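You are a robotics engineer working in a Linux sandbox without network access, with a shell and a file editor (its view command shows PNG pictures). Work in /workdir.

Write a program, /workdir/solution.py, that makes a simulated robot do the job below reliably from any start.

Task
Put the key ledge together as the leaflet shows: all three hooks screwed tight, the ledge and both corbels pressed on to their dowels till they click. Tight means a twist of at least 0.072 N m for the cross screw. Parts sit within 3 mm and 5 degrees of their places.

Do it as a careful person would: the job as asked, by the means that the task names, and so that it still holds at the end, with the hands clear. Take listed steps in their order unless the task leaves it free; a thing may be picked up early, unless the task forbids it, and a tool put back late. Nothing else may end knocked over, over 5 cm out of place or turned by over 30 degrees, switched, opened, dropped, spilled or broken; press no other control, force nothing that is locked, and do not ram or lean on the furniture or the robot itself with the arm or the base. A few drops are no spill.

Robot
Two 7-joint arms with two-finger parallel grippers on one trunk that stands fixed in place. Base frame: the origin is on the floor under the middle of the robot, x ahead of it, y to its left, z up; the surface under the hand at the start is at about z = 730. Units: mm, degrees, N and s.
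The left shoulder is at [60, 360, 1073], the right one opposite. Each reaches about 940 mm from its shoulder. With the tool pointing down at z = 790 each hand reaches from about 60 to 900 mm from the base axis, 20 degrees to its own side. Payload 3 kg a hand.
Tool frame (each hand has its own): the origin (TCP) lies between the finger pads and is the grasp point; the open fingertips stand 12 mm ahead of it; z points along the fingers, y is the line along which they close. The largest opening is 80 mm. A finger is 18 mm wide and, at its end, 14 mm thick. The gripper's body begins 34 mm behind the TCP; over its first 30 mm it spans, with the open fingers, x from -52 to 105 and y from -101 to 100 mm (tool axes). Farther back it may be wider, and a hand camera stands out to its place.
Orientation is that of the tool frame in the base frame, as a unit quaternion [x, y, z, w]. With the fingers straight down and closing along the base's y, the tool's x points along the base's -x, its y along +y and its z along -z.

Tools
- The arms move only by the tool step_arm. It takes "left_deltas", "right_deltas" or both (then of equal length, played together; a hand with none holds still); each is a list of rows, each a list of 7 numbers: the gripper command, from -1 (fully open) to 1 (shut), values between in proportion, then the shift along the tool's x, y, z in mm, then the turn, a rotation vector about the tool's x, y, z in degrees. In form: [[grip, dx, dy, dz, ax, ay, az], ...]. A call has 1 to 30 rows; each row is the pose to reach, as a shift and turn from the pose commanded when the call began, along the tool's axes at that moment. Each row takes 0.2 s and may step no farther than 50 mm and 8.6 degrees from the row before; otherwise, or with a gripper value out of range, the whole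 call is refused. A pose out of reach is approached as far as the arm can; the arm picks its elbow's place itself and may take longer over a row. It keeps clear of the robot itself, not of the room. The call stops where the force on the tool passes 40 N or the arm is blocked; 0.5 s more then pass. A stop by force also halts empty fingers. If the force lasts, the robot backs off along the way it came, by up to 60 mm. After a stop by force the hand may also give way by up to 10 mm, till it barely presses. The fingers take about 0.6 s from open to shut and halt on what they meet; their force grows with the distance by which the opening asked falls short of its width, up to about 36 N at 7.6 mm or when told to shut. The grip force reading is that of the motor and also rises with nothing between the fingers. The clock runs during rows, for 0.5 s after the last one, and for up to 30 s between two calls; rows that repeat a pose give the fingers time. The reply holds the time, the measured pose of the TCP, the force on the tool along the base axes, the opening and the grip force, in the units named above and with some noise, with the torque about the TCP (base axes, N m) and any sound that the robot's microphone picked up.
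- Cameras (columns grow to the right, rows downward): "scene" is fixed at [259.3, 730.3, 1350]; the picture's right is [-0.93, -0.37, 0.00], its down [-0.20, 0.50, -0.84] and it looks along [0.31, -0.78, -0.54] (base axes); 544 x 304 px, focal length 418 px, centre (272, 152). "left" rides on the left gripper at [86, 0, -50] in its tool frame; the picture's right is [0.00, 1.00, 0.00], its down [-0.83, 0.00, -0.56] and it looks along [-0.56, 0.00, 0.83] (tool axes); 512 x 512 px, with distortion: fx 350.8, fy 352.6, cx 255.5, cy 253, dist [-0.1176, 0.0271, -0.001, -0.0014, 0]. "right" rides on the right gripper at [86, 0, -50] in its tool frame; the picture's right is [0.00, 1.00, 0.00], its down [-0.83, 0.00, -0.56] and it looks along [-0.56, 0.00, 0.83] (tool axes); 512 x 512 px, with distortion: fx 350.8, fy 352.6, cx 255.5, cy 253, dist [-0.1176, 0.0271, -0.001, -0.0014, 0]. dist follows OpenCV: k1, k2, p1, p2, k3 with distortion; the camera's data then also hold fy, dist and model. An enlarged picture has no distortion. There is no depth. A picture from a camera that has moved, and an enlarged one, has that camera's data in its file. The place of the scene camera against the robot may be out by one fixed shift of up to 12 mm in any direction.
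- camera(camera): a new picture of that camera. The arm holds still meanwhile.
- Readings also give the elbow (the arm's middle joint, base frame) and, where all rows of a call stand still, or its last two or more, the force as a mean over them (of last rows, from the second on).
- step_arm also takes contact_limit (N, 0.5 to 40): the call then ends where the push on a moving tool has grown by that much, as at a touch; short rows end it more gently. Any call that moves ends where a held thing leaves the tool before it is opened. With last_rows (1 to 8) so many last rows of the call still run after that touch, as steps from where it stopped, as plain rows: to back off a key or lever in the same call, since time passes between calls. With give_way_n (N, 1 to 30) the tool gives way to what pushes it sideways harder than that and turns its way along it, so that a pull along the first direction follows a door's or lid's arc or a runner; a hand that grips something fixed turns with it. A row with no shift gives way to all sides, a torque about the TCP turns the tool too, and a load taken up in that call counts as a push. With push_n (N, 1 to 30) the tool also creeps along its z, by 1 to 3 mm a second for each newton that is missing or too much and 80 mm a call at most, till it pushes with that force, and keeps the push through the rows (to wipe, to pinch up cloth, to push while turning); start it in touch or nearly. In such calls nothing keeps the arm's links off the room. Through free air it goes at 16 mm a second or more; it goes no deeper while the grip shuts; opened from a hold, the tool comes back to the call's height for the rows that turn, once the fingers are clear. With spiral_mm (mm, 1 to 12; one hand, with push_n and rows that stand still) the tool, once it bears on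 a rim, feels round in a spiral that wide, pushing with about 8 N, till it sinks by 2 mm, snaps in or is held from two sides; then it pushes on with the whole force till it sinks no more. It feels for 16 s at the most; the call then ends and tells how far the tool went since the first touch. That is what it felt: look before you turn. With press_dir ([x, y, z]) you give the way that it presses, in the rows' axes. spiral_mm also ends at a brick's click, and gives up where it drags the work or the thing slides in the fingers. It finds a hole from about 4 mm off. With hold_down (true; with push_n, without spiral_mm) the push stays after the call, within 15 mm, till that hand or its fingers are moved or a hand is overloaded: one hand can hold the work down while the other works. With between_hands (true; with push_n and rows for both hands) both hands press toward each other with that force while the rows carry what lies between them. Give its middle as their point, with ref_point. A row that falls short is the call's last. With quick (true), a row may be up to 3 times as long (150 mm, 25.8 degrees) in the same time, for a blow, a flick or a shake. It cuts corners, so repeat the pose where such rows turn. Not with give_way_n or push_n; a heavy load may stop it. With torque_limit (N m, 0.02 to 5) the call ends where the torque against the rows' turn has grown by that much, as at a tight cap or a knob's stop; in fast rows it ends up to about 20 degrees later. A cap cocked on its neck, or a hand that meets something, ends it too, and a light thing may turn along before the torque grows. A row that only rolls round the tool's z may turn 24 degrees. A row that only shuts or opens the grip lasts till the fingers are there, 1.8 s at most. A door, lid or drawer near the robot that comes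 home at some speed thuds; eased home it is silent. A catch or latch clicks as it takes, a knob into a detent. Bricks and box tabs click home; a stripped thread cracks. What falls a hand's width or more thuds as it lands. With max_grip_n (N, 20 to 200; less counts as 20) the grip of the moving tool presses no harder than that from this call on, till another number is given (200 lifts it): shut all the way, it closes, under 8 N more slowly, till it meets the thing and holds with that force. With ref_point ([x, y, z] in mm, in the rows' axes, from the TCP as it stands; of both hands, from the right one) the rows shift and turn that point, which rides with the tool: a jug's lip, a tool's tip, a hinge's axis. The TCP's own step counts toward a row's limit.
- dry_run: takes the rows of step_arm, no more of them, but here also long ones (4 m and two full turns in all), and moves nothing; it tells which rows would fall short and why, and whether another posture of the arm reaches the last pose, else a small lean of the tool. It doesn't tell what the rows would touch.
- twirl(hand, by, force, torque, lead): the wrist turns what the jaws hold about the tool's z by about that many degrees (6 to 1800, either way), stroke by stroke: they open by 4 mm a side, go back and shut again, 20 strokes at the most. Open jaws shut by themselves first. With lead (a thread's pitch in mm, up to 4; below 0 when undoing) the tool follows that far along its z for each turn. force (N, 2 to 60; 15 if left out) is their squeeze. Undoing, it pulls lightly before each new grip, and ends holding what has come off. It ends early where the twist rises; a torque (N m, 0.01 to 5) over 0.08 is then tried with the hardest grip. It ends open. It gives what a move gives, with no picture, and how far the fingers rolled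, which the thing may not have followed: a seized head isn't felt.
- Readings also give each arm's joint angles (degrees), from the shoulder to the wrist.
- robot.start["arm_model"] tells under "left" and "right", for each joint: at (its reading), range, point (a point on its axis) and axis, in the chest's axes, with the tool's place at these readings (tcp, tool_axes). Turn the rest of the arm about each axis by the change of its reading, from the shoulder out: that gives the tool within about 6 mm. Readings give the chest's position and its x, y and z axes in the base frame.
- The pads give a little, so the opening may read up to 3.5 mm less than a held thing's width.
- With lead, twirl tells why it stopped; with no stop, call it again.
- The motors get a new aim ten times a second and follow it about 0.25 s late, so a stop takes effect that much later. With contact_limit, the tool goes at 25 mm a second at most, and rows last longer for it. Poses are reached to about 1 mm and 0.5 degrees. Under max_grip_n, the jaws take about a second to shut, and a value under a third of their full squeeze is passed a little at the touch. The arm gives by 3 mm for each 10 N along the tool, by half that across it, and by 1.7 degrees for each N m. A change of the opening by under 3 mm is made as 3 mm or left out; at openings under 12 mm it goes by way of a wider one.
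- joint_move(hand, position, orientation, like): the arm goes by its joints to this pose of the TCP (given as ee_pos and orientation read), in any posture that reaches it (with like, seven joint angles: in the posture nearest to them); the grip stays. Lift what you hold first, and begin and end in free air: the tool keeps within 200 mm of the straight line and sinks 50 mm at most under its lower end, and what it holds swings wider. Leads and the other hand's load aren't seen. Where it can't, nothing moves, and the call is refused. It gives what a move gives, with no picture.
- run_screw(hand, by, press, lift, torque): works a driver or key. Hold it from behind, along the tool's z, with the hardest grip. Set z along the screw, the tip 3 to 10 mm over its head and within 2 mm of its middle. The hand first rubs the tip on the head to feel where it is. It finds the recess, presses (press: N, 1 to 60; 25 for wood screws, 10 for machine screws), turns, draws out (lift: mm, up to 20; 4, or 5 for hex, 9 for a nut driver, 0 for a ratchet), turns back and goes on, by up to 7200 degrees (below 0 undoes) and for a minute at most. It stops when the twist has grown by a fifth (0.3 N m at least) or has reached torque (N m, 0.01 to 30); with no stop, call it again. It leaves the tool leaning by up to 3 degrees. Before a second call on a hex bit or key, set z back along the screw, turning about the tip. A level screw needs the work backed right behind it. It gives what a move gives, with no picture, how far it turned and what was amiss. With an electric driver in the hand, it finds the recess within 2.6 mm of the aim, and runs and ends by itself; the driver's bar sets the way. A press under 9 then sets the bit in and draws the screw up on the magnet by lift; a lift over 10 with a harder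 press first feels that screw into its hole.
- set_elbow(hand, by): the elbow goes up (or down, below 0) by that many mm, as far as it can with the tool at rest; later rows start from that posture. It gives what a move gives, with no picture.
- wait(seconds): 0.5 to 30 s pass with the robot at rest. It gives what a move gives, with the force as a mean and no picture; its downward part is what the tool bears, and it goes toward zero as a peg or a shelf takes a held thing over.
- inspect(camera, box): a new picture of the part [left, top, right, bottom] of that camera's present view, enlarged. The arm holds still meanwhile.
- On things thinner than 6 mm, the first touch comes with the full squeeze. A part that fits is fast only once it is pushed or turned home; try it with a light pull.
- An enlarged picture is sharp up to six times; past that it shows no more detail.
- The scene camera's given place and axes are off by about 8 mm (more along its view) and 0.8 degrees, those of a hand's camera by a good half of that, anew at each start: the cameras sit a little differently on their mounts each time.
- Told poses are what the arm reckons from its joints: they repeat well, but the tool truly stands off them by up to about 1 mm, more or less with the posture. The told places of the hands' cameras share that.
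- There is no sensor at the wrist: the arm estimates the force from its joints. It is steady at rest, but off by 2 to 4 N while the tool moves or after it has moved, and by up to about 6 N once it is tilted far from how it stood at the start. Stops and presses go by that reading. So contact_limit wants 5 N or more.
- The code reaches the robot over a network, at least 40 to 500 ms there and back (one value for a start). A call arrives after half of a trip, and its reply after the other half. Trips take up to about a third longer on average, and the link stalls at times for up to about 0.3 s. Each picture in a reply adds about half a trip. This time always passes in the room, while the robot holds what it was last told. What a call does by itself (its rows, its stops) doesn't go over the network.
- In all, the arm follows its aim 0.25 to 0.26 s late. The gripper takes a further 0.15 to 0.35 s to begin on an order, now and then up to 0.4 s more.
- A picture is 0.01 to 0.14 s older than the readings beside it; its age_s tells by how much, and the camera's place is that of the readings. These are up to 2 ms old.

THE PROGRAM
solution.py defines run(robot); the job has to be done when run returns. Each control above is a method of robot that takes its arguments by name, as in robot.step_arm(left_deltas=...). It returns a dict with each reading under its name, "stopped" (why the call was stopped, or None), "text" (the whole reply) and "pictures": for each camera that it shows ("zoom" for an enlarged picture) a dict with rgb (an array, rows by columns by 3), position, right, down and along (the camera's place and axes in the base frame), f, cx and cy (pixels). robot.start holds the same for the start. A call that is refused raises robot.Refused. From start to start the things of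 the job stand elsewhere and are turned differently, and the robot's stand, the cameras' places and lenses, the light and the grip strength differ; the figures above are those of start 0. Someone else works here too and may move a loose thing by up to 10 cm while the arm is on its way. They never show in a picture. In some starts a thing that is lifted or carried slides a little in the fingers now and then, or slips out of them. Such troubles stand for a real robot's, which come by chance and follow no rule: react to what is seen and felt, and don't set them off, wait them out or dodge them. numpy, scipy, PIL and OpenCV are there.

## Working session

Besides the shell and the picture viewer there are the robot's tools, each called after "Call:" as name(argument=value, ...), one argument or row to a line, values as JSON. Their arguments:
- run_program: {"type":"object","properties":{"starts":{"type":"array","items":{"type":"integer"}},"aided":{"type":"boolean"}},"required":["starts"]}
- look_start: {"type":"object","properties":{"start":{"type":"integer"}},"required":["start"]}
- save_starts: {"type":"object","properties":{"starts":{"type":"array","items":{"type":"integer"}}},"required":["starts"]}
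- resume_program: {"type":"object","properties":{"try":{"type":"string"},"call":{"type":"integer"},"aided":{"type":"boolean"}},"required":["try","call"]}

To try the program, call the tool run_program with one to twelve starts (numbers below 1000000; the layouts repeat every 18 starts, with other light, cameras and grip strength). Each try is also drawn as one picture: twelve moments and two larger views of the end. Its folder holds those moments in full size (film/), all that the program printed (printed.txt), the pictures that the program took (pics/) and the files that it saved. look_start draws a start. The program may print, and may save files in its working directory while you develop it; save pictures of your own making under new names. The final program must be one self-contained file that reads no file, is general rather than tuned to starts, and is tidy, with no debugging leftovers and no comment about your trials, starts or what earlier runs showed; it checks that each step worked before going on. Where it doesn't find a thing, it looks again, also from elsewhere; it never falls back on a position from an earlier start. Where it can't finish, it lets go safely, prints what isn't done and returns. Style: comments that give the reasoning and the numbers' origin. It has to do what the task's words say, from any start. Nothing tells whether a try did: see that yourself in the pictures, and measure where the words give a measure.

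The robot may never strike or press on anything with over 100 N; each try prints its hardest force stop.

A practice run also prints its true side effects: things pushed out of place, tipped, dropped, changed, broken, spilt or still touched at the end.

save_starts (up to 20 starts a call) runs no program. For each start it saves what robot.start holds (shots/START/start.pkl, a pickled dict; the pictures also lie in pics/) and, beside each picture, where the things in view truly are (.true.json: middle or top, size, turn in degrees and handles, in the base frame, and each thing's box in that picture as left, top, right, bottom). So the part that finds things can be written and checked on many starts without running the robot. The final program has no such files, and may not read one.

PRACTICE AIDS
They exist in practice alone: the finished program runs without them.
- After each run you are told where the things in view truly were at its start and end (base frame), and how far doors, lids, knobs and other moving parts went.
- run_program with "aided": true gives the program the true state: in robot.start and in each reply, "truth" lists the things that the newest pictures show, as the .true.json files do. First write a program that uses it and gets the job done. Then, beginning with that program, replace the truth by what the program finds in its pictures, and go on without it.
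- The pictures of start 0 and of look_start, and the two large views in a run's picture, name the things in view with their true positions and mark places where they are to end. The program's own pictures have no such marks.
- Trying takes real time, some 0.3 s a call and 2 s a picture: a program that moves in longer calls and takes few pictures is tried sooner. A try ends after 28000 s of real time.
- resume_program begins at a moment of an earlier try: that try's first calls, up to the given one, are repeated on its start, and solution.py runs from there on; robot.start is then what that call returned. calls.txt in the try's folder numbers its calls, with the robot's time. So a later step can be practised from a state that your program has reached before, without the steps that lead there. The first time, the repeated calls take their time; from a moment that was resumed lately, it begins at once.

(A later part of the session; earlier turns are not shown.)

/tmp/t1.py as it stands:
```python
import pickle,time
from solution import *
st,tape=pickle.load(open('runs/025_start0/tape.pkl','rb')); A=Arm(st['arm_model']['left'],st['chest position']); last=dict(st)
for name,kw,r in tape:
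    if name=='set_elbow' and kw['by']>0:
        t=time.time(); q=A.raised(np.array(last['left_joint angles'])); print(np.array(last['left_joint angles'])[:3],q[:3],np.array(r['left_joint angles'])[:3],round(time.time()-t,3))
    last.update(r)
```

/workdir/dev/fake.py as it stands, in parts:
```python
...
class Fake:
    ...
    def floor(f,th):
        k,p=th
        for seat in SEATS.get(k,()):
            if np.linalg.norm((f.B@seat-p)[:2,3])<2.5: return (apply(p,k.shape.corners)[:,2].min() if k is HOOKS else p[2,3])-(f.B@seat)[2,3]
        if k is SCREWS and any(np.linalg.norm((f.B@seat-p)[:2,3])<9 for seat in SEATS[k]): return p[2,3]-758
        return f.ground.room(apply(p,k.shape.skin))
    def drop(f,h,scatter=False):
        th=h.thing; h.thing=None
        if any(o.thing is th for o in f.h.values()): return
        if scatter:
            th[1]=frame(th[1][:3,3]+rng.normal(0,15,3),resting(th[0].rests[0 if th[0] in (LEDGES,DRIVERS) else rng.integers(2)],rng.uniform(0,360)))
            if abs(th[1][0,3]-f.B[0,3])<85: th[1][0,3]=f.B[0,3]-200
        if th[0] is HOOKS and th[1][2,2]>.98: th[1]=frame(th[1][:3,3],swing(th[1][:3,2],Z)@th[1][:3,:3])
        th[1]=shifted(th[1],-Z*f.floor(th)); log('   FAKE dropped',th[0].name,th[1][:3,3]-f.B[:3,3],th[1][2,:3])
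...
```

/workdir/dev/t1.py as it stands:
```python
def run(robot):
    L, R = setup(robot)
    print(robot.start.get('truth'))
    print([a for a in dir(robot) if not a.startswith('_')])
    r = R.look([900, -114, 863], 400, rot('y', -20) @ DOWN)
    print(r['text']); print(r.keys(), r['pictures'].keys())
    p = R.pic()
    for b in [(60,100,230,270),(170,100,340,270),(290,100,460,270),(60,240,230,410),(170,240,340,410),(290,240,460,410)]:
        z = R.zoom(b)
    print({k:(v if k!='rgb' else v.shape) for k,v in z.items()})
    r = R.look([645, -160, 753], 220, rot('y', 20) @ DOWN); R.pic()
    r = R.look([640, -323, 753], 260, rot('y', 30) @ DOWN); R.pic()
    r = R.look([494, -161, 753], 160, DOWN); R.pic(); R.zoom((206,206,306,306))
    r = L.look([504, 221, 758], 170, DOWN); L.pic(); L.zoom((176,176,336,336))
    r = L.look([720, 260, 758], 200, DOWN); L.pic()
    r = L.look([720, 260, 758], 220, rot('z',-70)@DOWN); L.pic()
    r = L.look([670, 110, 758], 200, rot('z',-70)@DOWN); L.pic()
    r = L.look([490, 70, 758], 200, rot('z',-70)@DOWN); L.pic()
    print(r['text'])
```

```bash
cd /workdir && sed -i 's/if np.linalg.norm((f.B@seat-p)\[:2,3\])<2.5:/if np.linalg.norm((f.B@seat-p)[:2,3])<(5 if k is HOOKS else 2.5):/; s/if th\[0\] is HOOKS and th\[1\]\[2,2\]>.98: th\[1\]=frame(th\[1\]\[:3,3\],swing(th\[1\]\[:3,2\],Z)@th\[1\]\[:3,:3\])/if th[0] is HOOKS and th[1][2,2]>.96: th[1]=min([frame(th[1][:3,3],swing(th[1][:3,2],Z)@th[1][:3,:3])]+[shifted(f.B@s_,Z) for s_ in SEATS[HOOKS] if np.linalg.norm((f.B@s_-th[1])[:2,3])<3],key=lambda p:p[2,3])/' dev/fake.py && sed -i '1i import sys; sys.path.insert(0,"/workdir")' /tmp/t1.py && python3 /tmp/t1.py; grep -v "review\|board\|classify" /tmp/fake_start14/log.txt | sed -n '/t336/,/t763/p' | cut -c1-150 | head -70
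```

```text
[15.1  8.3  7.7] [15.1  8.3  7.7] [15.1  8.3  7.7] 0.001
[22.2 37.1 26.3] [36.07 34.36  9.24] [31.  35.1 15.4] 0.003
[ -4.7 -34.8 -10. ] [ -4.7 -34.8 -10. ] [ -4.6 -34.8 -10. ] 0.001
[ 19.3  -9.6 -28.9] [ 19.3  -9.6 -28.9] [ 19.3  -9.6 -28.9] 0.001
[ 33.6 -15.9 -46. ] [ 23.07 -13.64 -35.64] [  9.3 -11.9 -22. ] 0.002
[ 73.5  48.4 -55.3] [ 36.84  30.82 -14.86] [ 40.5  31.4 -18.5] 0.008
[-10.7 -34.5  -3.6] [-10.7 -34.5  -3.6] [-10.7 -34.5  -3.6] 0.001
[-10.7 -34.5  -3.6] [-10.7 -34.5  -3.6] [-10.7 -34.5  -3.6] 0.001
[  5.  -17.7  32.4] [ 10.24 -16.83  27.18] [  5.  -17.8  32.3] 0.001
   29 t336 misfit hook [0.85 1.17 1.83] [ 2.32  0.66 -1.3 ] 0.28 #12
   29 t336 TROUBLE the hook isn't at its seat 
   30 t354 found hook [667.61 -72.1  778.83] [ 0.06 -0.08  0.99] 
   35 t354 leg right False 4.05 3.43 [ 0. -7.  2.] 
   35 t360 sight hook [-0.02 -0.5   0.16] [-1.05 -0.02 -1.64] 1.00 #13
   35 t367 gripped right 47.52 48 [ 0.  0. -0.] lean 3.43 [0. 0. 0.] 
   35 t374 load hook [-0.71  0.02  0.4 ] [ 0.04 -0.57  0.22] 1.00 47.52 #14
   35   [196 step_arm t=381.6] stopped: contact
   35 t382 put hook [ 0.    0.   -3.29] [0. 0. 0.] 
   35    FAKE dropped hook [-301.17  -32.28    1.76] [-0.   -1.   -0.07]
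   40 t385 leg right False 3.43 3.43 [ 0. -7.  2.] 
   40 t388 sight hook [-0.13 -0.35  0.05] [-0.32  0.27  0.27] 1.00 #15
   40 t395 gripped right 47.52 48 [ 0. -0.  0.] lean 3.43 [0. 0. 0.] 
   40 t399 load hook [ 0.64 -0.21 -0.38] [-0.03  0.13 -0.03] 0.95 47.52 #16
   40   [211 step_arm t=407.5] stopped: contact
   40 t408 put hook [ 0.   -0.   -2.77] [0. 0. 0.] 
   40    FAKE dropped hook [-300.9   -31.28    1.67] [-0.   -1.   -0.07]
   45 t411 leg right False 3.43 3.43 [ 0. -7.  2.] 
   45 t414 sight hook [0.06 0.12 0.06] [-0.36  0.35  0.07] 0.99 #17
   45 t421 gripped right 47.51 48 [ 0. -0.  0.] lean 3.43 [0. 0. 0.] 
   45 t425 load hook [-0.01 -0.   -0.24] [-0.07  0.51 -0.03] 1.00 47.51 #18
   45   [226 step_arm t=433.4] stopped: contact
   45 t433 put hook [ 0.  -0.  -3.2] [0. 0. 0.] 
   45    FAKE dropped hook [-300.93  -31.37    1.32] [ 0.   -1.   -0.06]
   50 t436 leg right False 3.43 3.43 [ 0. -7.  2.] 
   51 t440 sight hook [ 0.03  0.03 -0.29] [ 0.06  0.07 -0.01] 0.99 #19
   51 t447 gripped right 47.52 48 [-0. -0.  0.] lean 3.43 [0. 0. 0.] 
   51 t451 load hook [ 0.08 -0.03 -0.11] [-0.05  0.03 -0.08] 1.00 47.52 #20
   51   [241 step_arm t=459.1] stopped: contact
   51 t459 put hook [-0.   -0.   -3.17] [0. 0. 0.] 
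   51    FAKE dropped hook [-300.95  -31.32    1.32] [ 0.   -1.   -0.06]
   56 t462 leg right False 3.43 3.43 [ 0. -7.  2.] 
   56 t466 sight hook [ 0.01  0.09 -0.29] [ 0.09 -0.07 -0.13] 1.00 #21
   56 t472 gripped right 47.54 48 [-0. -0.  0.] lean 3.43 [0. 0. 0.] 
   56 t477 load hook [ 0.07 -0.02 -0.06] [ 0.01 -0.01 -0.13] 0.99 47.54 #22
   56   [256 step_arm t=484.8] stopped: contact
   56 t485 put hook [-0.   -0.   -3.18] [0. 0. 0.] 
   56    FAKE dropped hook [-300.95  -31.33    1.32] [ 0.   -1.   -0.06]
   60 t488 leg right False 3.43 3.43 [ 0. -7.  2.] 
   60 t492 sight hook [ 0.01  0.07 -0.29] [ 0.05  0.02 -0.08] 0.99 #23
   60 t498 gripped right 47.53 48 [-0. -0.  0.] lean 3.43 [0. 0. 0.] 
   61 t503 load hook [ 0.09 -0.03 -0.11] [-0.01  0.01 -0.09] 0.99 47.53 #24
   61   [271 step_arm t=510.7] stopped: contact
   61 t511 put hook [-0.   -0.   -3.17] [0. 0. 0.] 
   61    FAKE dropped hook [-300.95  -31.32    1.32] [ 0.   -1.   -0.06]
   65 t514 leg right False 3.43 3.43 [ 0. -7.  2.] 
   65 t517 sight hook [ 0.01  0.09 -0.29] [ 0.09 -0.08 -0.14] 1.00 #25
   65 t524 gripped right 47.54 48 [-0. -0.  0.] lean 3.43 [0. 0. 0.] 
   66 t528 load hook [ 0.08 -0.02 -0.06] [ 0.02 -0.01 -0.13] 0.99 47.54 #26
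   66   [286 step_arm t=536.4] stopped: contact
   66 t536 put hook [-0.   -0.   -3.18] [0. 0. 0.] 
   66    FAKE dropped hook [-300.95  -31.33    1.32] [ 0.   -1.   -0.06]
   66 t540 TROUBLE the hook couldn't be turned as needed 
   66 t546 elbow right [7, 8] [ 42.87 -19.2  -20.09 160.96 -11.92  39.17   3.35] 
   66 t548    now [ 42.87 -19.2  -20.09 160.96 -11.92  39.17   3.35] 
   66 t549 elbow right [1] [ 37.87 -25.04 -21.57 163.19 -14.75  42.3    5.41] 
   66 t551    now [ 33.29 -24.43 -16.46 163.32 -11.5   41.84   3.04] 
   71 t567 leg right False 30.18 60.01 [-5.   -9.93 20.3 ] 
   71 t580 sight hook [-1.1   0.47 -0.79] [ 0.07 -0.16 -0.16] 1.00 #27
   71 t587 gripped right 40.13 41 [ 0. -0.  0.] lean 30.18 [0. 0. 0.] 
   71 t591 elbow right [9] [  87.04   41.35  -38.94  115.71   18.07   31.95 -109.68] 
   71 t593    now [ 60.14  33.25 -12.88 115.85 -15.52  31.57 -87.17] 
   72 t596 load hook [-0.17 -0.09 -0.47] [0.05 0.37 0.04] 0.99 40.13 #28
   72   [318 step_arm t=604.0] stopped: contact
   72 t604 put hook [-0.   -0.   -3.94] [0. 0. 0.] 
   72    FAKE dropped hook [-130.82   88.55   24.13] [ 1.   -0.   -0.03]
   76 t607 leg left False 21.15 70.00 [-5.48  0.   36.74] 
   77 t609 elbow right [6, 20, 21, 22] [ 89.98  41.06 -44.05 113.37 -40.91  37.41 -39.76] 
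   77 t611    now [ 59.48  32.09  -9.9  110.84 -64.45  51.51 -28.18] 
   77 t615 elbow right [14, 15, 16] [ 44.04 -17.71 -25.19 159.03 -45.96  32.14   7.36] 
```

```bash
cd /workdir; wc -l src/*.py; cat src/a_geom.py src/b_models.py
```

```text
   228 src/a_geom.py
   196 src/b_models.py
   148 src/c_view.py
   305 src/d_hand.py
   109 src/e_bench.py
   204 src/f_find.py
   106 src/g_plan.py
   224 src/h_work.py
   149 src/i_carry.py
   453 src/j_job.py
  2122 total
from collections import namedtuple
from contextlib import suppress
from functools import cache, cached_property, partial, reduce
from itertools import islice, product

import cv2
import numpy as np
from scipy.spatial import ConvexHull
from scipy.spatial.transform import Rotation


# ------------------------------------------------------------------ geometry

X, Y, Z = np.eye(3)


def unit(v):
    v = np.asarray(v, float)
    return v / np.maximum(np.linalg.norm(v, axis=-1, keepdims=True), 1e-9)


def rot(axis, degrees):
    return Rotation.from_rotvec(unit(axis) * np.radians(degrees)).as_matrix()


def frame(p=(0, 0, 0), R=np.eye(3)):
    """A pose as a 4 x 4 matrix."""
    T = np.eye(4)
    T[:3, :3], T[:3, 3] = R, p
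    return T


def nudge(v):
    """A pose from a shift (mm) and a rotation vector (degrees)."""
    return frame(v[:3], cv2.Rodrigues(np.radians(np.array(v[3:6], float)))[0])


def inv(T):
    return frame(-T[:3, :3].T @ T[:3, 3], T[:3, :3].T)


def apply(T, points):
    return np.asarray(points, float) @ T[:3, :3].T + T[:3, 3]


def apply_each(poses, points):
    return points @ poses[:, :3, :3].transpose(0, 2, 1) + poses[:, None, :3, 3]


def shifted(T, v):
    """The pose T moved by v along the base axes."""
    return frame(T[:3, 3] + v, T[:3, :3])


def turn_vector(R):
    return Rotation.from_matrix(R[:3, :3]).as_rotvec(degrees=True)


def turn_between(A, B):
    return np.linalg.norm(turn_vector(A[:3, :3].T @ B[:3, :3]))


def angle(a, b):
    return np.degrees(np.arccos(np.clip(unit(a) @ unit(b), -1, 1)))


def swing(a, b):
    """The shortest turn that takes direction a to direction b."""
    axis = np.cross(a, b)
    return rot(axis if np.linalg.norm(axis) > 1e-6 else Y, angle(a, b))


def heading(v):
    return np.degrees(np.arctan2(v[..., 1], v[..., 0]))


def wrap(degrees):
    return (degrees + 180) % 360 - 180


def box_corners(x, y, z):
    return np.array([(a, b, c) for a in x for b in y for c in z], float)


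def disc(radius):
    return cv2.getStructuringElement(cv2.MORPH_ELLIPSE, (2 * radius + 1,) * 2)


class Shape:
    """A solid made of convex pieces, with the lines that a camera sees of it."""

    def __init__(self, spacing=2.0):
        self.spacing = spacing
        self.pieces, self.planes = [], []
        self.rods = np.zeros((0, 5))  # of turned faces: a point of the axis, radius, slope
        self.points, self.tangents = np.zeros((0, 3)), np.zeros((0, 3))
        # Between two faces that blend into each other a line shows only as
        # outline; their normals tell when. Zero normals: it always shows.
        self.normals = np.zeros((0, 2, 3))

    def piece(self, corners):
        self.pieces.append(np.array(corners, float))
        self.planes.append(np.unique(ConvexHull(corners).equations.round(5), axis=0))

    def add(self, points, tangents, normals=np.zeros((2, 3))):
        self.points = np.vstack([self.points, points])
        self.tangents = np.vstack([self.tangents, np.broadcast_to(tangents, points.shape)])
        self.normals = np.vstack([self.normals, np.broadcast_to(normals, (len(points), 2, 3))])

    def along(self, a, b):
        n = max(1, int(round(np.linalg.norm(b - a) / self.spacing)))
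        return a + np.outer((np.arange(n) + 0.5) / n, b - a)

    def line(self, a, b, normals=np.zeros((2, 3))):
        a, b = np.array(a, float), np.array(b, float)
        self.add(self.along(a, b), unit(b - a), normals)

    def loop(self, corners):
        for a, b in zip(corners, np.roll(corners, -1, axis=0)):
            self.line(a, b)

    def rectangle(self, x, y, z):
        self.loop(np.array([(x[0], y[0], z), (x[1], y[0], z), (x[1], y[1], z), (x[0], y[1], z)]))

    def circle(self, centre, radius, slopes=None):
        """A circle about z; with the slopes of the faces that meet there, only as outline."""
        a = np.linspace(0, 2 * np.pi, max(10, int(2 * np.pi * radius / self.spacing)), endpoint=False)
        out = np.c_[np.cos(a), np.sin(a), 0 * a]
        normals = np.zeros((2, 3)) if slopes is None else np.stack([out - k * Z for k in slopes], axis=1)
        self.add(centre + radius * out, np.cross(Z, out), normals)

    def prism(self, profile, half_width, blended=()):
        """The lines of an (x, z) profile drawn out along y."""
        ring = np.array([(x, 0, z) for x, z in profile], float)
        side = half_width * Y
        self.loop(ring + side)
        self.loop(ring - side)
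        normals = unit(np.cross(np.roll(ring, -1, axis=0) - ring, Y))
        for i, p in enumerate(ring):
            self.line(p - side, p + side, normals[[i - 1, i]] * (i in blended))

    def slab(self, profile, half_width):
        self.piece([(x, y, z) for x, z in profile for y in (-half_width, half_width)])

    def block(self, x, y, z):
        self.piece(box_corners(x, y, z))
        for level in z:
            self.rectangle(x, y, level)
        for a in x:
            for b in y:
                self.line((a, b, z[0]), (a, b, z[1]))

    def rod(self, foot, profile, sharp=()):
        """A turned piece along z, from (height, radius) pairs; it has visible rings at those in sharp."""
        a = np.arange(12) * np.pi / 6
        rings = [np.c_[r * np.cos(a), r * np.sin(a), 0 * a + z] + foot for z, r in profile]
        slopes = [1e3] + [(r1 - r0) / (z1 - z0) for (z0, r0), (z1, r1) in zip(profile, profile[1:])] + [-1e3]
        first = 0
        for i, (z, radius) in enumerate(profile):
            self.circle(foot + z * Z, radius, None if i in sharp else slopes[i:i + 2])
            if i:
                ends = self.along(np.array(profile[i - 1], float), np.array(profile[i], float))
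                self.rods = np.vstack([self.rods, np.c_[foot + np.outer(ends[:, 0], Z), ends[:, 1],
                                                        [slopes[i]] * len(ends)]])
            if slopes[i + 1] > slopes[i] or i == len(profile) - 1:  # a convex stretch ends here
                self.piece(np.vstack(rings[first:i + 1]))
                first = i

    def hides(self, eye, points):
        """Which of the points lie behind this solid, seen from eye."""
        hidden = np.zeros(len(points), bool)
        way = eye - points
        for planes in self.planes:
            # The faces are drawn in by 0.15 mm so that a line doesn't hide itself.
            height = points @ planes[:, :3].T + planes[:, 3] + 0.15
            slope = way @ planes[:, :3].T
            slope[np.abs(slope) < 1e-9] = 1e-9
            cut = -height / slope
            enter = np.where(slope < 0, cut, 0).max(axis=1, initial=0)
            leave = np.where(slope > 0, cut, 1).min(axis=1, initial=1)
            hidden |= enter < leave
        return hidden

    def lines(self, eye):
        """Points and directions of the lines that can be seen from eye."""
        facing = np.einsum('nkj,nj->nk', self.normals, eye - self.points)
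        shows = facing[:, 0] * facing[:, 1] <= 0
        points, tangents = [self.points[shows]], [self.tangents[shows]]
        # A turned face shows its outline where the line of sight grazes it.
        way, radius, slope = eye - self.rods[:, :3], self.rods[:, 3:4], self.rods[:, 4:]
        toward = unit(way * (1, 1, 0))
        cosine = (radius + slope * way[:, 2:]) / np.maximum(np.hypot(way[:, :1], way[:, 1:2]), 1e-9)
        grazed = np.abs(cosine[:, 0]) < 1
        for side in (1, -1):
            out = cosine * toward + side * np.sqrt(np.maximum(1 - cosine ** 2, 0)) * np.cross(Z, toward)
            points.append((self.rods[:, :3] + radius * out)[grazed])
            tangents.append(unit(Z + slope * out)[grazed])
        points, tangents = np.vstack(points), np.vstack(tangents)
        seen = ~self.hides(eye, points)
        return points[seen], tangents[seen]

    def distance(self, points):
        """How far points are from the solid (short of the truth near its corners)."""
        return np.min([(points @ p[:, :3].T + p[:, 3]).max(axis=1) for p in self.planes], axis=0)

    @cached_property
    def corners(self):
        return np.vstack(self.pieces)

    @cached_property
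    def middle(self):
        return (self.corners.min(axis=0) + self.corners.max(axis=0)) / 2

    @cached_property
    def size(self):
        return np.ptp(self.corners, axis=0).max()

    @cached_property
    def skin(self):
        """Points all over its faces, about one spacing apart."""
        points = [self.corners]
        for corners in self.pieces:
            for a, b, c in corners[ConvexHull(corners).simplices]:
                points += [self.along(a + t * (b - a), a + t * (c - a))
                           for t in np.linspace(0, 1, 2 + int(np.linalg.norm([b - a, c - a]) / self.spacing))]
        points = np.vstack(points)
        _, first = np.unique(np.floor(points / self.spacing), axis=0, return_index=True)
        return np.unique(np.vstack([self.corners, points[first]]), axis=0)


# --------------------------------------------------------------------- models
# All sizes are in mm and were measured on enlarged pictures of the kit.
# A part's frame has its origin under its middle, and the axes that the back
# board has once the part is mounted: x toward the ledge, z up.

MAT_HEIGHT = 8          # the blue work board stands that much above the table
MAT_SIZE = (310, 680)
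STRIP_HOLES = [(-120, y, 0) for y in (-30, -75, -120)]
BOARD_TOP = 19
POCKET_DEPTH = 3
POCKETS = [(-24, y) for y in (95, 0, -95)]
HOOK_PLATE = 4
HOOK_HOLE, HOOK_END, HOOK_SIDE = 13, 24, 9  # from the hook's middle
SCREW_SHANK, SCREW_LENGTH = 18, 22
SCREW_DROP = 13         # a screw falls that far into its hook's hole before its thread bites
SCREW_HOLES = [(x + HOOK_HOLE, y, BOARD_TOP - POCKET_DEPTH + HOOK_PLATE - SCREW_DROP) for x, y in POCKETS]
DOWELS = [(x, side * y) for side in (1, -1) for x, y in ((-4, 172), (28, 172), (52, 120))]
DOWEL_HEIGHT = 12.5
CORBEL_SEATS = [(13, 172), (13, -172)]
LEDGE_SEAT = (52, 0)
LEDGE_HEIGHT = 68
DRIVER_BUTT, DRIVER_BALANCE, DRIVER_TIP = -104, -38, 100.3  # along its z, from the handle's front
FINGERTIP = 12
SIDE_WALL = 600         # from the mat's middle
TABLE = 730             # about, as the task tells


def make_board():
    shape = Shape(4)
    shape.piece(box_corners((-60, 60), (-200, 200), (0, BOARD_TOP - POCKET_DEPTH)))
    between = [((-49, 1), y) for y in ((-200, -105), (-85, -10), (10, 85), (105, 200))]
    for x, y in between + [(x, (-200, 200)) for x in ((-60, -49), (1, 60))]:
        shape.piece(box_corners(x, y, (0, BOARD_TOP)))
    shape.rectangle((-60, 60), (-200, 200), BOARD_TOP)
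    for x, y in POCKETS:
        shape.rectangle((x - 24.6, x + 24.6), (y - 9.55, y + 9.55), BOARD_TOP - 0.6)  # below its chamfer
        for radius in (2.95, 4.7):  # the threaded brass insert
            shape.circle((x + HOOK_HOLE, y, BOARD_TOP - POCKET_DEPTH), radius)
    for x, y in DOWELS:
        shape.rod(np.array([x, y, BOARD_TOP]), [(0, 3.95), (DOWEL_HEIGHT - 1.5, 3.95), (DOWEL_HEIGHT, 2.4)])
    return shape


def make_hook(with_plate=True):
    outer = [(-15.6, 3.8), (-21.4, 11.4), (-23.5, 23.5), (-20.1, 34.6), (-10.4, 40.6), (-2.6, 39.6), (-1.1, 38.6)]
    inner = [(-10, 3.8), (-17, 13.5), (-18.7, 23), (-16, 31.7), (-9.6, 35.8), (-3.3, 34.9), (-1.5, 35.5)]
    tip = [(-0.6, 37)]
    shape = Shape(2)
    if with_plate:
        shape.block((-HOOK_END, HOOK_END), (-HOOK_SIDE, HOOK_SIDE), (0, HOOK_PLATE - 0.2))  # its edges are bevelled
        shape.circle((HOOK_HOLE, 0, HOOK_PLATE - 0.2), 3)
    shape.prism(outer + tip + inner[::-1], 6.95, blended=range(1, 14))
    for i in range(len(outer) - 1):
        shape.slab(outer[i:i + 2] + inner[i:i + 2] + tip * (i == 5), 6.95)
    return shape


def make_corbel():
    ogee = [(20, 54), (18, 46), (11, 37), (1, 32), (-13, 30), (-23, 26), (-30, 19)]
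    shape = Shape(2.5)
    shape.prism([(-30, 0), (30, 0), (30, 54)] + ogee, 10, blended=range(4, 9))
    shape.slab([(-30, 0), (1, 0)] + ogee[3:], 10)
    for (x1, z1), (x0, z0) in zip(ogee[:3], ogee[1:4]):
        shape.slab([(x0, 0), (30, 0), (30, z1), (x1, z1), (x0, z0)], 10)
    return shape


def make_screw():
    shape = Shape(1.2)
    shape.rod(np.zeros(3), [(0, 1.8), (1, 2.5), (SCREW_SHANK, 2.5)])
    shape.rod(np.zeros(3), [(SCREW_SHANK, 4.47), (20.8, 4.47), (SCREW_LENGTH, 3.55)], sharp=(0, 1))
    shape.circle((0, 0, SCREW_LENGTH), 2.87)  # the mouth of the recess
    return shape


def make_ledge():
    nose = [(8 * np.cos(a), LEDGE_HEIGHT - 8 + 8 * np.sin(a)) for a in np.radians(range(0, 181, 45))]
    shape = Shape(4)
    shape.prism([(-8, 0), (8, 0)] + nose, 210, blended=range(2, 7))
    shape.slab([(-8, 0), (8, 0)] + nose, 210)
    return shape


def make_driver():
    shape = Shape(3)
    shape.rod(np.zeros(3), [(DRIVER_BUTT, 5), (-102.4, 10.5), (-99, 15.2), (-94, 16.6), (-87.5, 16.45), (-52, 16.2),
                            (-40, 15.35), (-24.5, 12.35), (-17, 12.7), (-7, 13.3), (-3, 10.75), (-1, 8)],
              sharp=(4, 7))  # where orange meets black
    shape.rod(np.zeros(3), [(-1, 2.83), (85, 2.83), (96.5, 2.8), (DRIVER_TIP, 0.6)], sharp=(1,))
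    return shape


def make_leaflet():
    """The leaflet on its stand; origin under the middle of its lower edge."""
    shape = Shape(6)
    shape.slab([(0, 0), (153, 265), (193, 0)], 210)
    shape.loop(np.array([(0, -210, 0), (0, 210, 0), (153, 210, 265), (153, -210, 265)]))
    return shape


def make_mat():
    """The blue work board with its strip and chocks; origin on its top, under the back board."""
    shape = Shape(5)
    shape.block((-160, 150), (-340, 340), (-MAT_HEIGHT, 0))
    shape.block((-135, -105), (-140, -10), (0, 9))
    for floor in STRIP_HOLES:
        shape.circle(floor + 9 * Z, 2.7)
    for side in (1, -1):
        shape.block((-12, 2), (-290 + 16 * side, -290 + 24 * side), (0, 14))
        for y in (-150, 150):
            shape.block((120 + 9.5 * side, 120 + 17.5 * side), (y - 15, y + 15), (0, 14))
    return shape


def make_walls():
    """The walls behind the table and on its right, in the mat's frame."""
    shape = Shape()
    shape.piece(box_corners((385, 480), (-700, 600), (-MAT_HEIGHT, 1500)))
    shape.piece(box_corners((-500, 385), (-700, -SIDE_WALL), (-MAT_HEIGHT, 1500)))
    return shape


def make_finger(side):
    """A finger at an opening of zero, in the tool frame, with the outline of its black pad."""
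    shape = Shape(5)
    shape.piece(box_corners((-8.7, 8.7), (0, 14 * side), (-6.4, FINGERTIP)))
    shape.piece(np.vstack([box_corners((-10.5, 10.5), (a * side, b * side), [z])
                           for a, b, z in ((8.3, 15, -6.4), (13, 26.5, -22), (13, 26.5, -34))]))
    return shape


def make_pad(side):
    """The edges of a black finger pad that its hand's camera sees, at an opening of zero."""
    shape = Shape(1)
    for a, b in (((8.7, 9.1, -5.4), (7.8, 9.55, 7.25)), ((7.7, 8.05, -6.4), (-7.7, 8.05, -6.4)),
                 ((-8.7, 1.5, -6.4), (-8.7, 7, -6.4)), ((7.8, 2.5, 9.25), (7.8, 11, 9.25))):
        shape.line(np.multiply(a, (1, side, 1)), np.multiply(b, (1, side, 1)))
    return shape


def make_palm():
    """The gripper's body, the box on its back, its camera and the wrist, in the tool frame."""
    shape = Shape(13)
    shape.piece(np.vstack([box_corners((-21, 21), (-101, 101), [-34]),
                           box_corners((-31, 31), (-104, 104), (-85, -105))]))
    shape.piece(box_corners((-53, -28), (-17, 17), (-46, -86)))
    shape.slab([(96, -47), (110, -68), (88, -87), (30, -103), (30, -90), (73, -62)], 16)
    shape.piece(box_corners((-45, 45), (-100, 100), (-105, -150)))
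    shape.piece(box_corners((-50, 50), (-50, 50), (-150, -285)))
    return shape


BOARD, HOOK, CORBEL, SCREW = make_board(), make_hook(), make_corbel(), make_screw()
LEDGE, DRIVER, MAT, LEAFLET = make_ledge(), make_driver(), make_mat(), make_leaflet()
CURL, WALLS, PALM = make_hook(with_plate=False), make_walls(), make_palm()
FINGERS = {side: make_finger(side) for side in (1, -1)}
PADS = {side: make_pad(side) for side in (1, -1)}


def fingers_at(tool, gap):
    return [(FINGERS[side], tool @ frame(side * gap / 2 * Y)) for side in (1, -1)]


# A pinch is a point of a part, the line along which the fingers close there, the
# part's width, and how much less it is liked than the best one.
Pinch = namedtuple('Pinch', 'point axis width cost')
# Rests are the directions (in the part's frame) that can point down when it lies still,
# the first as it is mounted. A turned part looks the same after any turn about its z.
Kind = namedtuple('Kind', 'name shape turned rests pinches')

HOOKS = Kind('hook', HOOK, False, ((0, 0, -1), (0, 1, 0.06), (0, -1, 0.06), (-1, 0, 0.02), (0.8, 0, 0.6)), (
    Pinch((-16, 0, 15.5), (0, 1, 0), 14, 0), Pinch((-19, 0, 24), (0, 1, 0), 14, 0.5),
    Pinch((-13, 0, 34), (0, 1, 0), 14, 1.5), *(Pinch((-9, y, 20.3), (0, 0, 1), 41, 1) for y in (-3, 3)),
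    *(Pinch((0, y, 2), (1, 0, 0), 48, 1) for y in (-2, 2))))
CORBELS = Kind('corbel', CORBEL, False,
               ((0, 0, -1), (0, 1, 0), (0, -1, 0), (1, 0, 0), (-0.546, 0, 0.838), (-1, 0, 0)), (
    Pinch((2, 0, 23), (0, 1, 0), 20, 0), Pinch((-14, 0, 18), (0, 1, 0), 20, 2), Pinch((18, 0, 30), (0, 1, 0), 20, 2),
    *(Pinch((0, y, 12), (1, 0, 0), 60, 1) for y in (-5, 5)),
    *(Pinch((x, y, top / 2), (0, 0, 1), top, 2) for x, top in ((-7, 32.5), (25, 54)) for y in (-5, 5))))
SCREWS = Kind('screw', SCREW, True, ((0, 0, -1), (1, 0, -0.116), (0, 0, 1)), (Pinch((0, 0, 19.4), (0, 1, 0), 9, 0),))
LEDGES = Kind('ledge', LEDGE, False, ((0, 0, -1), (1, 0, 0)), (
    *(Pinch((0, y, 52), (1, 0, 0), 16, (y / 25) ** 2) for y in range(-75, 76, 15)),))
DRIVERS = Kind('screwdriver', DRIVER, True, ((1, 0, 0.06),), (Pinch((0, 0, DRIVER_BALANCE), (0, 1, 0), 31, 0),))


def resting(rest, yaw):
    return rot(Z, yaw) @ swing(np.array(rest, float), -Z)


def spun(pose, y):
    """The pose turned about its own z till its y is as near to that direction as can be."""
    z = pose[:3, 2]
    x = unit(np.cross(y, z))
    return frame(pose[:3, 3], np.array([x, np.cross(z, x), z]).T)
```

```bash
cd /workdir; cat src/d_hand.py
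```

```text
# ---------------------------------------------------------------------- hands

DOWN = np.diag([-1.0, 1, -1])  # fingers straight down, closing along the base's y
ROW_MM, ROW_DEGREES, CALL_ROWS = 45, 8, 30
ARM_LENGTH = 719                    # shoulder to wrist, from the arm's model
ROLL_MIDDLE, ROLL_RANGE = -45, 164  # of the last joint, from the arm's model


class Trouble(Exception):
    """A step didn't go as planned."""


class Slip(Trouble):
    """A load has fallen out of the hand."""


def upright(yaw, lean=0):
    """The tool pointing down, turned about the vertical; a lean above 0 swings its camera up."""
    return rot(Z, yaw) @ rot(Y, lean) @ DOWN


def lean_of(tools):
    return np.degrees(np.arccos(np.clip(-tools[..., 2, 2], -1, 1)))


def attitude(R):
    """A tool orientation as a swing (rotation vector) away from straight down, after a yaw."""
    swing = unit(np.cross(-Z, R[:3, 2])) * angle(-Z, R[:3, 2])
    return swing, heading(-nudge(np.r_[0, 0, 0, -swing])[:3, :3] @ R[:3, 0])


def told_camera(picture):
    axes = np.array([picture['right'], picture['down'], picture['along']], float).T
    return frame(picture['position'], Rotation.from_matrix(axes).as_matrix())


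def line(start, goal, step_mm, step_degrees, long_way=False):
    """Tool poses on a straight line to goal; the yaw goes the short or the long way round."""
    (swing0, yaw0), (swing1, yaw1) = attitude(start), attitude(goal)
    shift, tilt, turn = goal[:3, 3] - start[:3, 3], swing1 - swing0, wrap(yaw1 - yaw0)
    turn -= long_way * np.copysign(360, turn)
    n = np.ceil(max(np.linalg.norm(shift) / step_mm, (np.linalg.norm(tilt) + abs(turn)) / step_degrees, 1))
    return [nudge(np.r_[start[:3, 3] + t * shift, swing0 + t * tilt]) @ frame(R=upright(yaw0 + t * turn))
            for t in np.arange(1, n + 1) / n]


class Arm:
    """Foretells an arm's joint angles. The robot follows a path with the least motion of
    its joints, and so its elbow drifts sideways unless it is raised now and then."""

    def __init__(self, model, chest):
        self.at, self.range = np.array(model['at']), np.array(model['range'])
        self.points, self.axes = np.add(model['point'], chest), unit(model['axis'])
        self.tool = frame(np.add(model['tcp'], chest), Rotation.from_matrix(np.transpose(model['tool_axes'])).as_matrix())
        self.wall = -np.inf  # the y of the wall on the robot's right

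    def forward(self, joints):
        """The tool's pose, how it moves with each joint (in metres and radians), and the elbow."""
        poses = [frame()]
        for point, axis, turn in zip(self.points, self.axes, np.radians(joints - self.at)):
            R = cv2.Rodrigues(axis * turn)[0]
            poses.append(poses[-1] @ frame(point - R @ point, R))
        tool, poses = poses[-1] @ self.tool, np.array(poses[1:])
        axes = np.einsum('nij,nj->ni', poses[:, :3, :3], self.axes)
        points = np.einsum('nij,nj->ni', poses[:, :3, :3], self.points) + poses[:, :3, 3]
        return tool, np.hstack([np.cross(axes, tool[:3, 3] - points) / 1000, axes]).T, points[3]

    def follow(self, joints, goal):
        for _ in range(2):
            tool, jacobian, _ = self.forward(joints)
            miss = np.r_[(goal - tool)[:3, 3] / 1000, cv2.Rodrigues(goal[:3, :3] @ tool[:3, :3].T)[0].ravel()]
            joints = joints + np.degrees(jacobian.T @ np.linalg.solve(jacobian @ jacobian.T + 1e-4 * np.eye(6), miss))
        return joints

    def raised(self, joints):
        """With the elbow up and the tool at rest. Like set_elbow, it ends a few mm short of the top."""
        tool, jacobian, elbow = self.forward(joints)
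        for _ in range(25):
            idle = 8 * np.linalg.svd(jacobian)[2][-1]
            turned = self.follow(max(joints + idle, joints - idle, key=lambda joints: self.forward(joints)[2][2]), tool)
            _, jacobian, higher = self.forward(turned)
            if higher[2] < elbow[2] + 1.2:
                break
            joints, elbow = turned, higher
        return joints

    def margins(self, joints, goal, most_swivel):
        """What is to spare, in degrees or about their worth: for each joint, for the upper arm's
        swivel, between the elbow (105 mm thick from its middle) and the wall, and in the reach."""
        tool, _, elbow = self.forward(joints)
        return np.r_[np.minimum(joints - self.range[:, 0], self.range[:, 1] - joints) - 6, most_swivel - abs(joints[2]),
                     (elbow[1] - self.wall - 140) / 4, 8 - np.linalg.norm((goal - tool)[:3, 3])]

    def elbow_stops(self, joints, poses, just_raised=False):
        """The rows before which the elbow has to be raised, or None if the arm can't go through the poses."""
        for most_swivel in (50, 95):
            now = self.margins(joints, self.forward(joints)[0], most_swivel)
            least = np.minimum(now, np.clip(now - 3, -5, 0))  # a tight posture can always be left
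            track, stops = [joints], [0] * just_raised
            while len(track) <= len(poses):
                row = len(track) - 1
                after = self.follow(track[row], poses[row])
                if np.all(self.margins(after, poses[row], most_swivel) >= least):
                    track.append(after)
                elif len(stops) < 4 and row not in stops:
                    stops.append(max([row - 2, 0] + [stop + 1 for stop in stops]))
                    track[stops[-1]:] = [self.raised(track[stops[-1]])]
                else:
                    break
            else:
                return stops[just_raised:]
        return None


class Hand:
    """One arm with its gripper and camera."""

    def __init__(self, robot, name, readings):
        self.robot, self.name, self.readings = robot, name, readings
        self.side = 1 if name == 'left' else -1
        self.arm = Arm(robot.start['arm_model'][name], robot.start['chest position'])
        self.shoulder = self.arm.points[0]
        self.aim = self.pose  # the pose last commanded
        self.grip = -1.0
        self.load, self.hold, self.leg = None, None, None  # the part held, its pose in the tool frame, its plan
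        self.clicks = 0       # heard during this hand's calls
        self.told_mount = inv(self.pose) @ told_camera(robot.start['pictures'][name])
        self.mount = self.told_mount.copy()
        self.lens = self.view_of(robot.start['pictures'][name])

    def read(self, what):
        return np.array(self.readings[f'{self.name}_{what}'], float)

    @property
    def pose(self):
        return frame(self.read('ee_pos'), Rotation.from_quat(self.read('orientation')).as_matrix())

    @property
    def gap(self):
        return float(self.read('finger_gap'))

    @property
    def holding(self):
        """The pads give, so the opening may read up to 3.5 mm less than the pinch's width."""
        return self.load is not None and self.grip > 0 and -4.5 < self.gap - self.leg.width < 3.5

    @property
    def body(self):
        return fingers_at(self.pose, self.gap) + [(PALM, self.pose)]

    def call(self, control, **arguments):
        try:
            reply = getattr(self.robot, control)(**arguments)
        except self.robot.Refused as refusal:
            raise Trouble(f'{control} was refused ({refusal})') from refusal
        self.readings.update(reply)
        self.clicks += any(sound in (reply.get('heard') or '') for sound in ('snap', 'click'))
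        return reply

    # ---- planning

    def wrist(self, tools):
        """For tool poses: the wrist's middle, its distance from the shoulder, and about what the last
        three joints read. The wrist is 207 mm behind the TCP and 88 mm beside the tool's axis, on
        the side of the elbow, which the arm keeps some 290 mm above the line to the shoulder."""
        axes = tools[..., :3, :3]
        back = tools[..., :3, 3] - 207 * axes[..., 2]
        direct = np.einsum('...ij,...i->...j', axes, self.shoulder - back)
        elbow = unit(0.65 * direct + 290 * axes[..., 2, :])
        middle = back + 88 * np.einsum('...ij,...j->...i', axes, unit(elbow * (1, 1, 0)))
        stretch = np.hypot(np.hypot(direct[..., 0], direct[..., 1]) - 88, direct[..., 2])
        sideways = np.cross(elbow, direct)
        twist = np.degrees(np.arctan2(sideways[..., 2], np.cross(sideways, elbow)[..., 2]))
        return middle, stretch, twist, np.degrees(np.arccos(-elbow[..., 2])), wrap(self.side * heading(elbow) - ROLL_MIDDLE)

    def strain(self, tools):
        """How awkward tool poses are for the arm; infinite where it can't take them."""
        _, stretch, twist, bend, roll = self.wrist(tools)
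        lean = lean_of(tools)
        over = lambda value, easy, most: np.where(value > most, np.inf, np.maximum(value - easy, 0) / (most - easy))
        return ((lean / 30) ** 2 + over(lean, 60, 75) + over(stretch, 685, ARM_LENGTH - 6) + over(-stretch, -260, -215)
                + 2 * over(np.abs(twist), 50, 82) + 2 * over(bend, 85, 110) + over(-bend, -25, -10)
                + 2 * over(np.abs(roll), 115, ROLL_RANGE - 14))

    def path(self, goals, step_mm=ROW_MM, step_degrees=ROW_DEGREES):
        """Poses on straight lines through the goals; the yaw goes the way round that the last joint can."""
        poses, joints = [self.aim], self.read('joint angles')
        for goal in goals:
            for long_way in (False, True):
                after = self.arm.raised(reduce(self.arm.follow, line(poses[-1], goal, 60, 15, long_way), joints))
                if abs(after[6] - ROLL_MIDDLE) < 180 or turn_between(poses[-1], goal) < 15:
                    break
            poses, joints = poses + line(poses[-1], goal, step_mm, step_degrees, long_way) + [goal], after
        return poses[1:]

    def can_reach(self, *goals):
        """Whether the arm can go from where it is through these poses."""
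        return self.arm.elbow_stops(self.read('joint angles'), self.path(goals, 60, 15)) is not None

    # ---- moving

    def play(self, poses, **options):
        """Plays the poses as rows; ends at the first call that stops or falls short, and gives the reason."""
        for i in range(0, len(poses), CALL_ROWS):
            batch = poses[i:i + CALL_ROWS]
            steps = [inv(self.aim) @ pose for pose in batch]
            rows = [[self.grip] + step[:3, 3].tolist() + turn_vector(step).tolist() for step in steps]
            reply = self.call('step_arm', **{self.name + '_deltas': rows}, **options)
            stop = reply['stopped'] or ('out of reach' if 'out of reach' in reply['text'] else '')
            self.aim = self.pose if stop or 'push_n' in options else batch[-1]
            if 'left the tool' in stop:
                raise Slip(f'the {self.name} hand has lost its load')
            if stop:
                return stop
        return ''

    def rebase(self):
        """In free air the arm stands within 1 mm and 0.5 degrees of its aim; if it
        doesn't, the aim was changed by a stop or a push and is taken from the readings."""
        if (np.linalg.norm(self.aim[:3, 3] - self.pose[:3, 3]) > 1.0
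                or turn_between(self.aim, self.pose) > 0.5):
            self.aim = self.pose

    def move(self, *goals, step=ROW_MM, turn=ROW_DEGREES, settle=2):
        """Goes through the goals in free air. Repeated last rows let the arm come to rest."""
        poses = self.path(goals, step, turn)
        for raised in range(6):
            stops = self.arm.elbow_stops(self.read('joint angles'), poses, raised > 0)
            if stops is None:
                break
            piece, poses = (poses[:stops[0]], poses[stops[0]:]) if stops else (poses, [])
            stop = self.play(piece + piece[-1:] * (settle - 1))
            if stop:
                raise Trouble(f"the {self.name} arm didn't get there ({stop})")
            if not poses:
                return self.rebase()
            DEBUG('elbow', self.name, stops, self.read('joint angles'))
            self.raise_elbow()
            DEBUG('   now', self.read('joint angles'))
        raise Trouble(f"the {self.name} arm can't go that way")

    def raise_elbow(self):
        self.call('set_elbow', hand=self.name, by=400)
        self.rebase()

    def trim(self, goal, within=0.35, tries=6):
        """The joints stick and then jump by up to a millimetre; small corrections
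        are repeated till the hand happens to stand over its goal."""
        for _ in range(tries):
            miss = (goal[:3, 3] - self.pose[:3, 3]) * (1, 1, 0)
            if np.linalg.norm(miss) < within:
                break
            self.play([shifted(self.aim, 0.7 * miss)] * 3)

    def touch(self, way, limit, step=2):
        """Goes along a vector (base frame) till it meets something; tells whether it did."""
        n = int(np.ceil(np.linalg.norm(way) / step))
        poses = [shifted(self.aim, way * k / n) for k in range(1, n + 1)]
        return bool(self.play(poses, contact_limit=limit))

    def open(self, gap=80):
        grip = float(np.clip(1 - gap / 40, -1, 1))
        if grip != self.grip:
            self.grip = grip
            self.play([self.aim] * 2)

    def shut(self):
        self.grip = 1.0
        self.play([self.aim] * 5)
        return self.gap

    # ---- looking

    def view_of(self, picture):
        # The camera's axes are told to four places and the tool's to three.
        R = told_camera(picture)[:3, :3] @ self.told_mount[:3, :3].T
        return View(picture, frame(self.read('ee_pos'), R), self.mount, self.gap)

    def picture(self):
        return self.view_of(self.call('camera', camera=self.name)['pictures'][self.name])

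    def zoom(self, points, margin=8):
        """An enlarged picture of the points (base frame), with a margin in mm."""
        local = apply(inv(self.pose @ self.mount), points)
        pixels = self.lens.pixels(local)
        low, high = pixels.min(axis=0), pixels.max(axis=0)
        half = (high - low).max() / 2 + margin * self.lens.focal[0] / max(local[:, 2].mean(), 20)
        half = np.clip(half, self.lens.size.min() / 12, self.lens.size.min() / 2)  # sharp up to six times
        middle = np.clip((low + high) / 2, half, self.lens.size - half)
        box = [int(round(v)) for v in np.r_[middle - half, middle + half]]
        return self.view_of(self.call('inspect', camera=self.name, box=box)['pictures']['zoom'])

    def viewpoints(self, target, distance, yaw, lean):
        """Tool poses that have the camera look at target from that distance, the best first.
        The yaw wished for counts from the way that the arm points, positive to its inner side."""
        ahead = heading(target - self.shoulder)
        offers = []
        for turn, tip in product(range(-90, 91, 15), (-15, 0, 15, 30)):
            R = upright(ahead + self.side * (turn - yaw), lean + tip)
            camera = frame(R=R) @ self.mount
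            tool = frame(target - distance * camera[:3, 2] - camera[:3, 3], R)
            offers.append((self.strain(tool) + (turn / 25) ** 2 + (tip / 15) ** 2, tool))
        return [tool for cost, tool in sorted(offers, key=lambda offer: offer[0]) if cost < np.inf]
```

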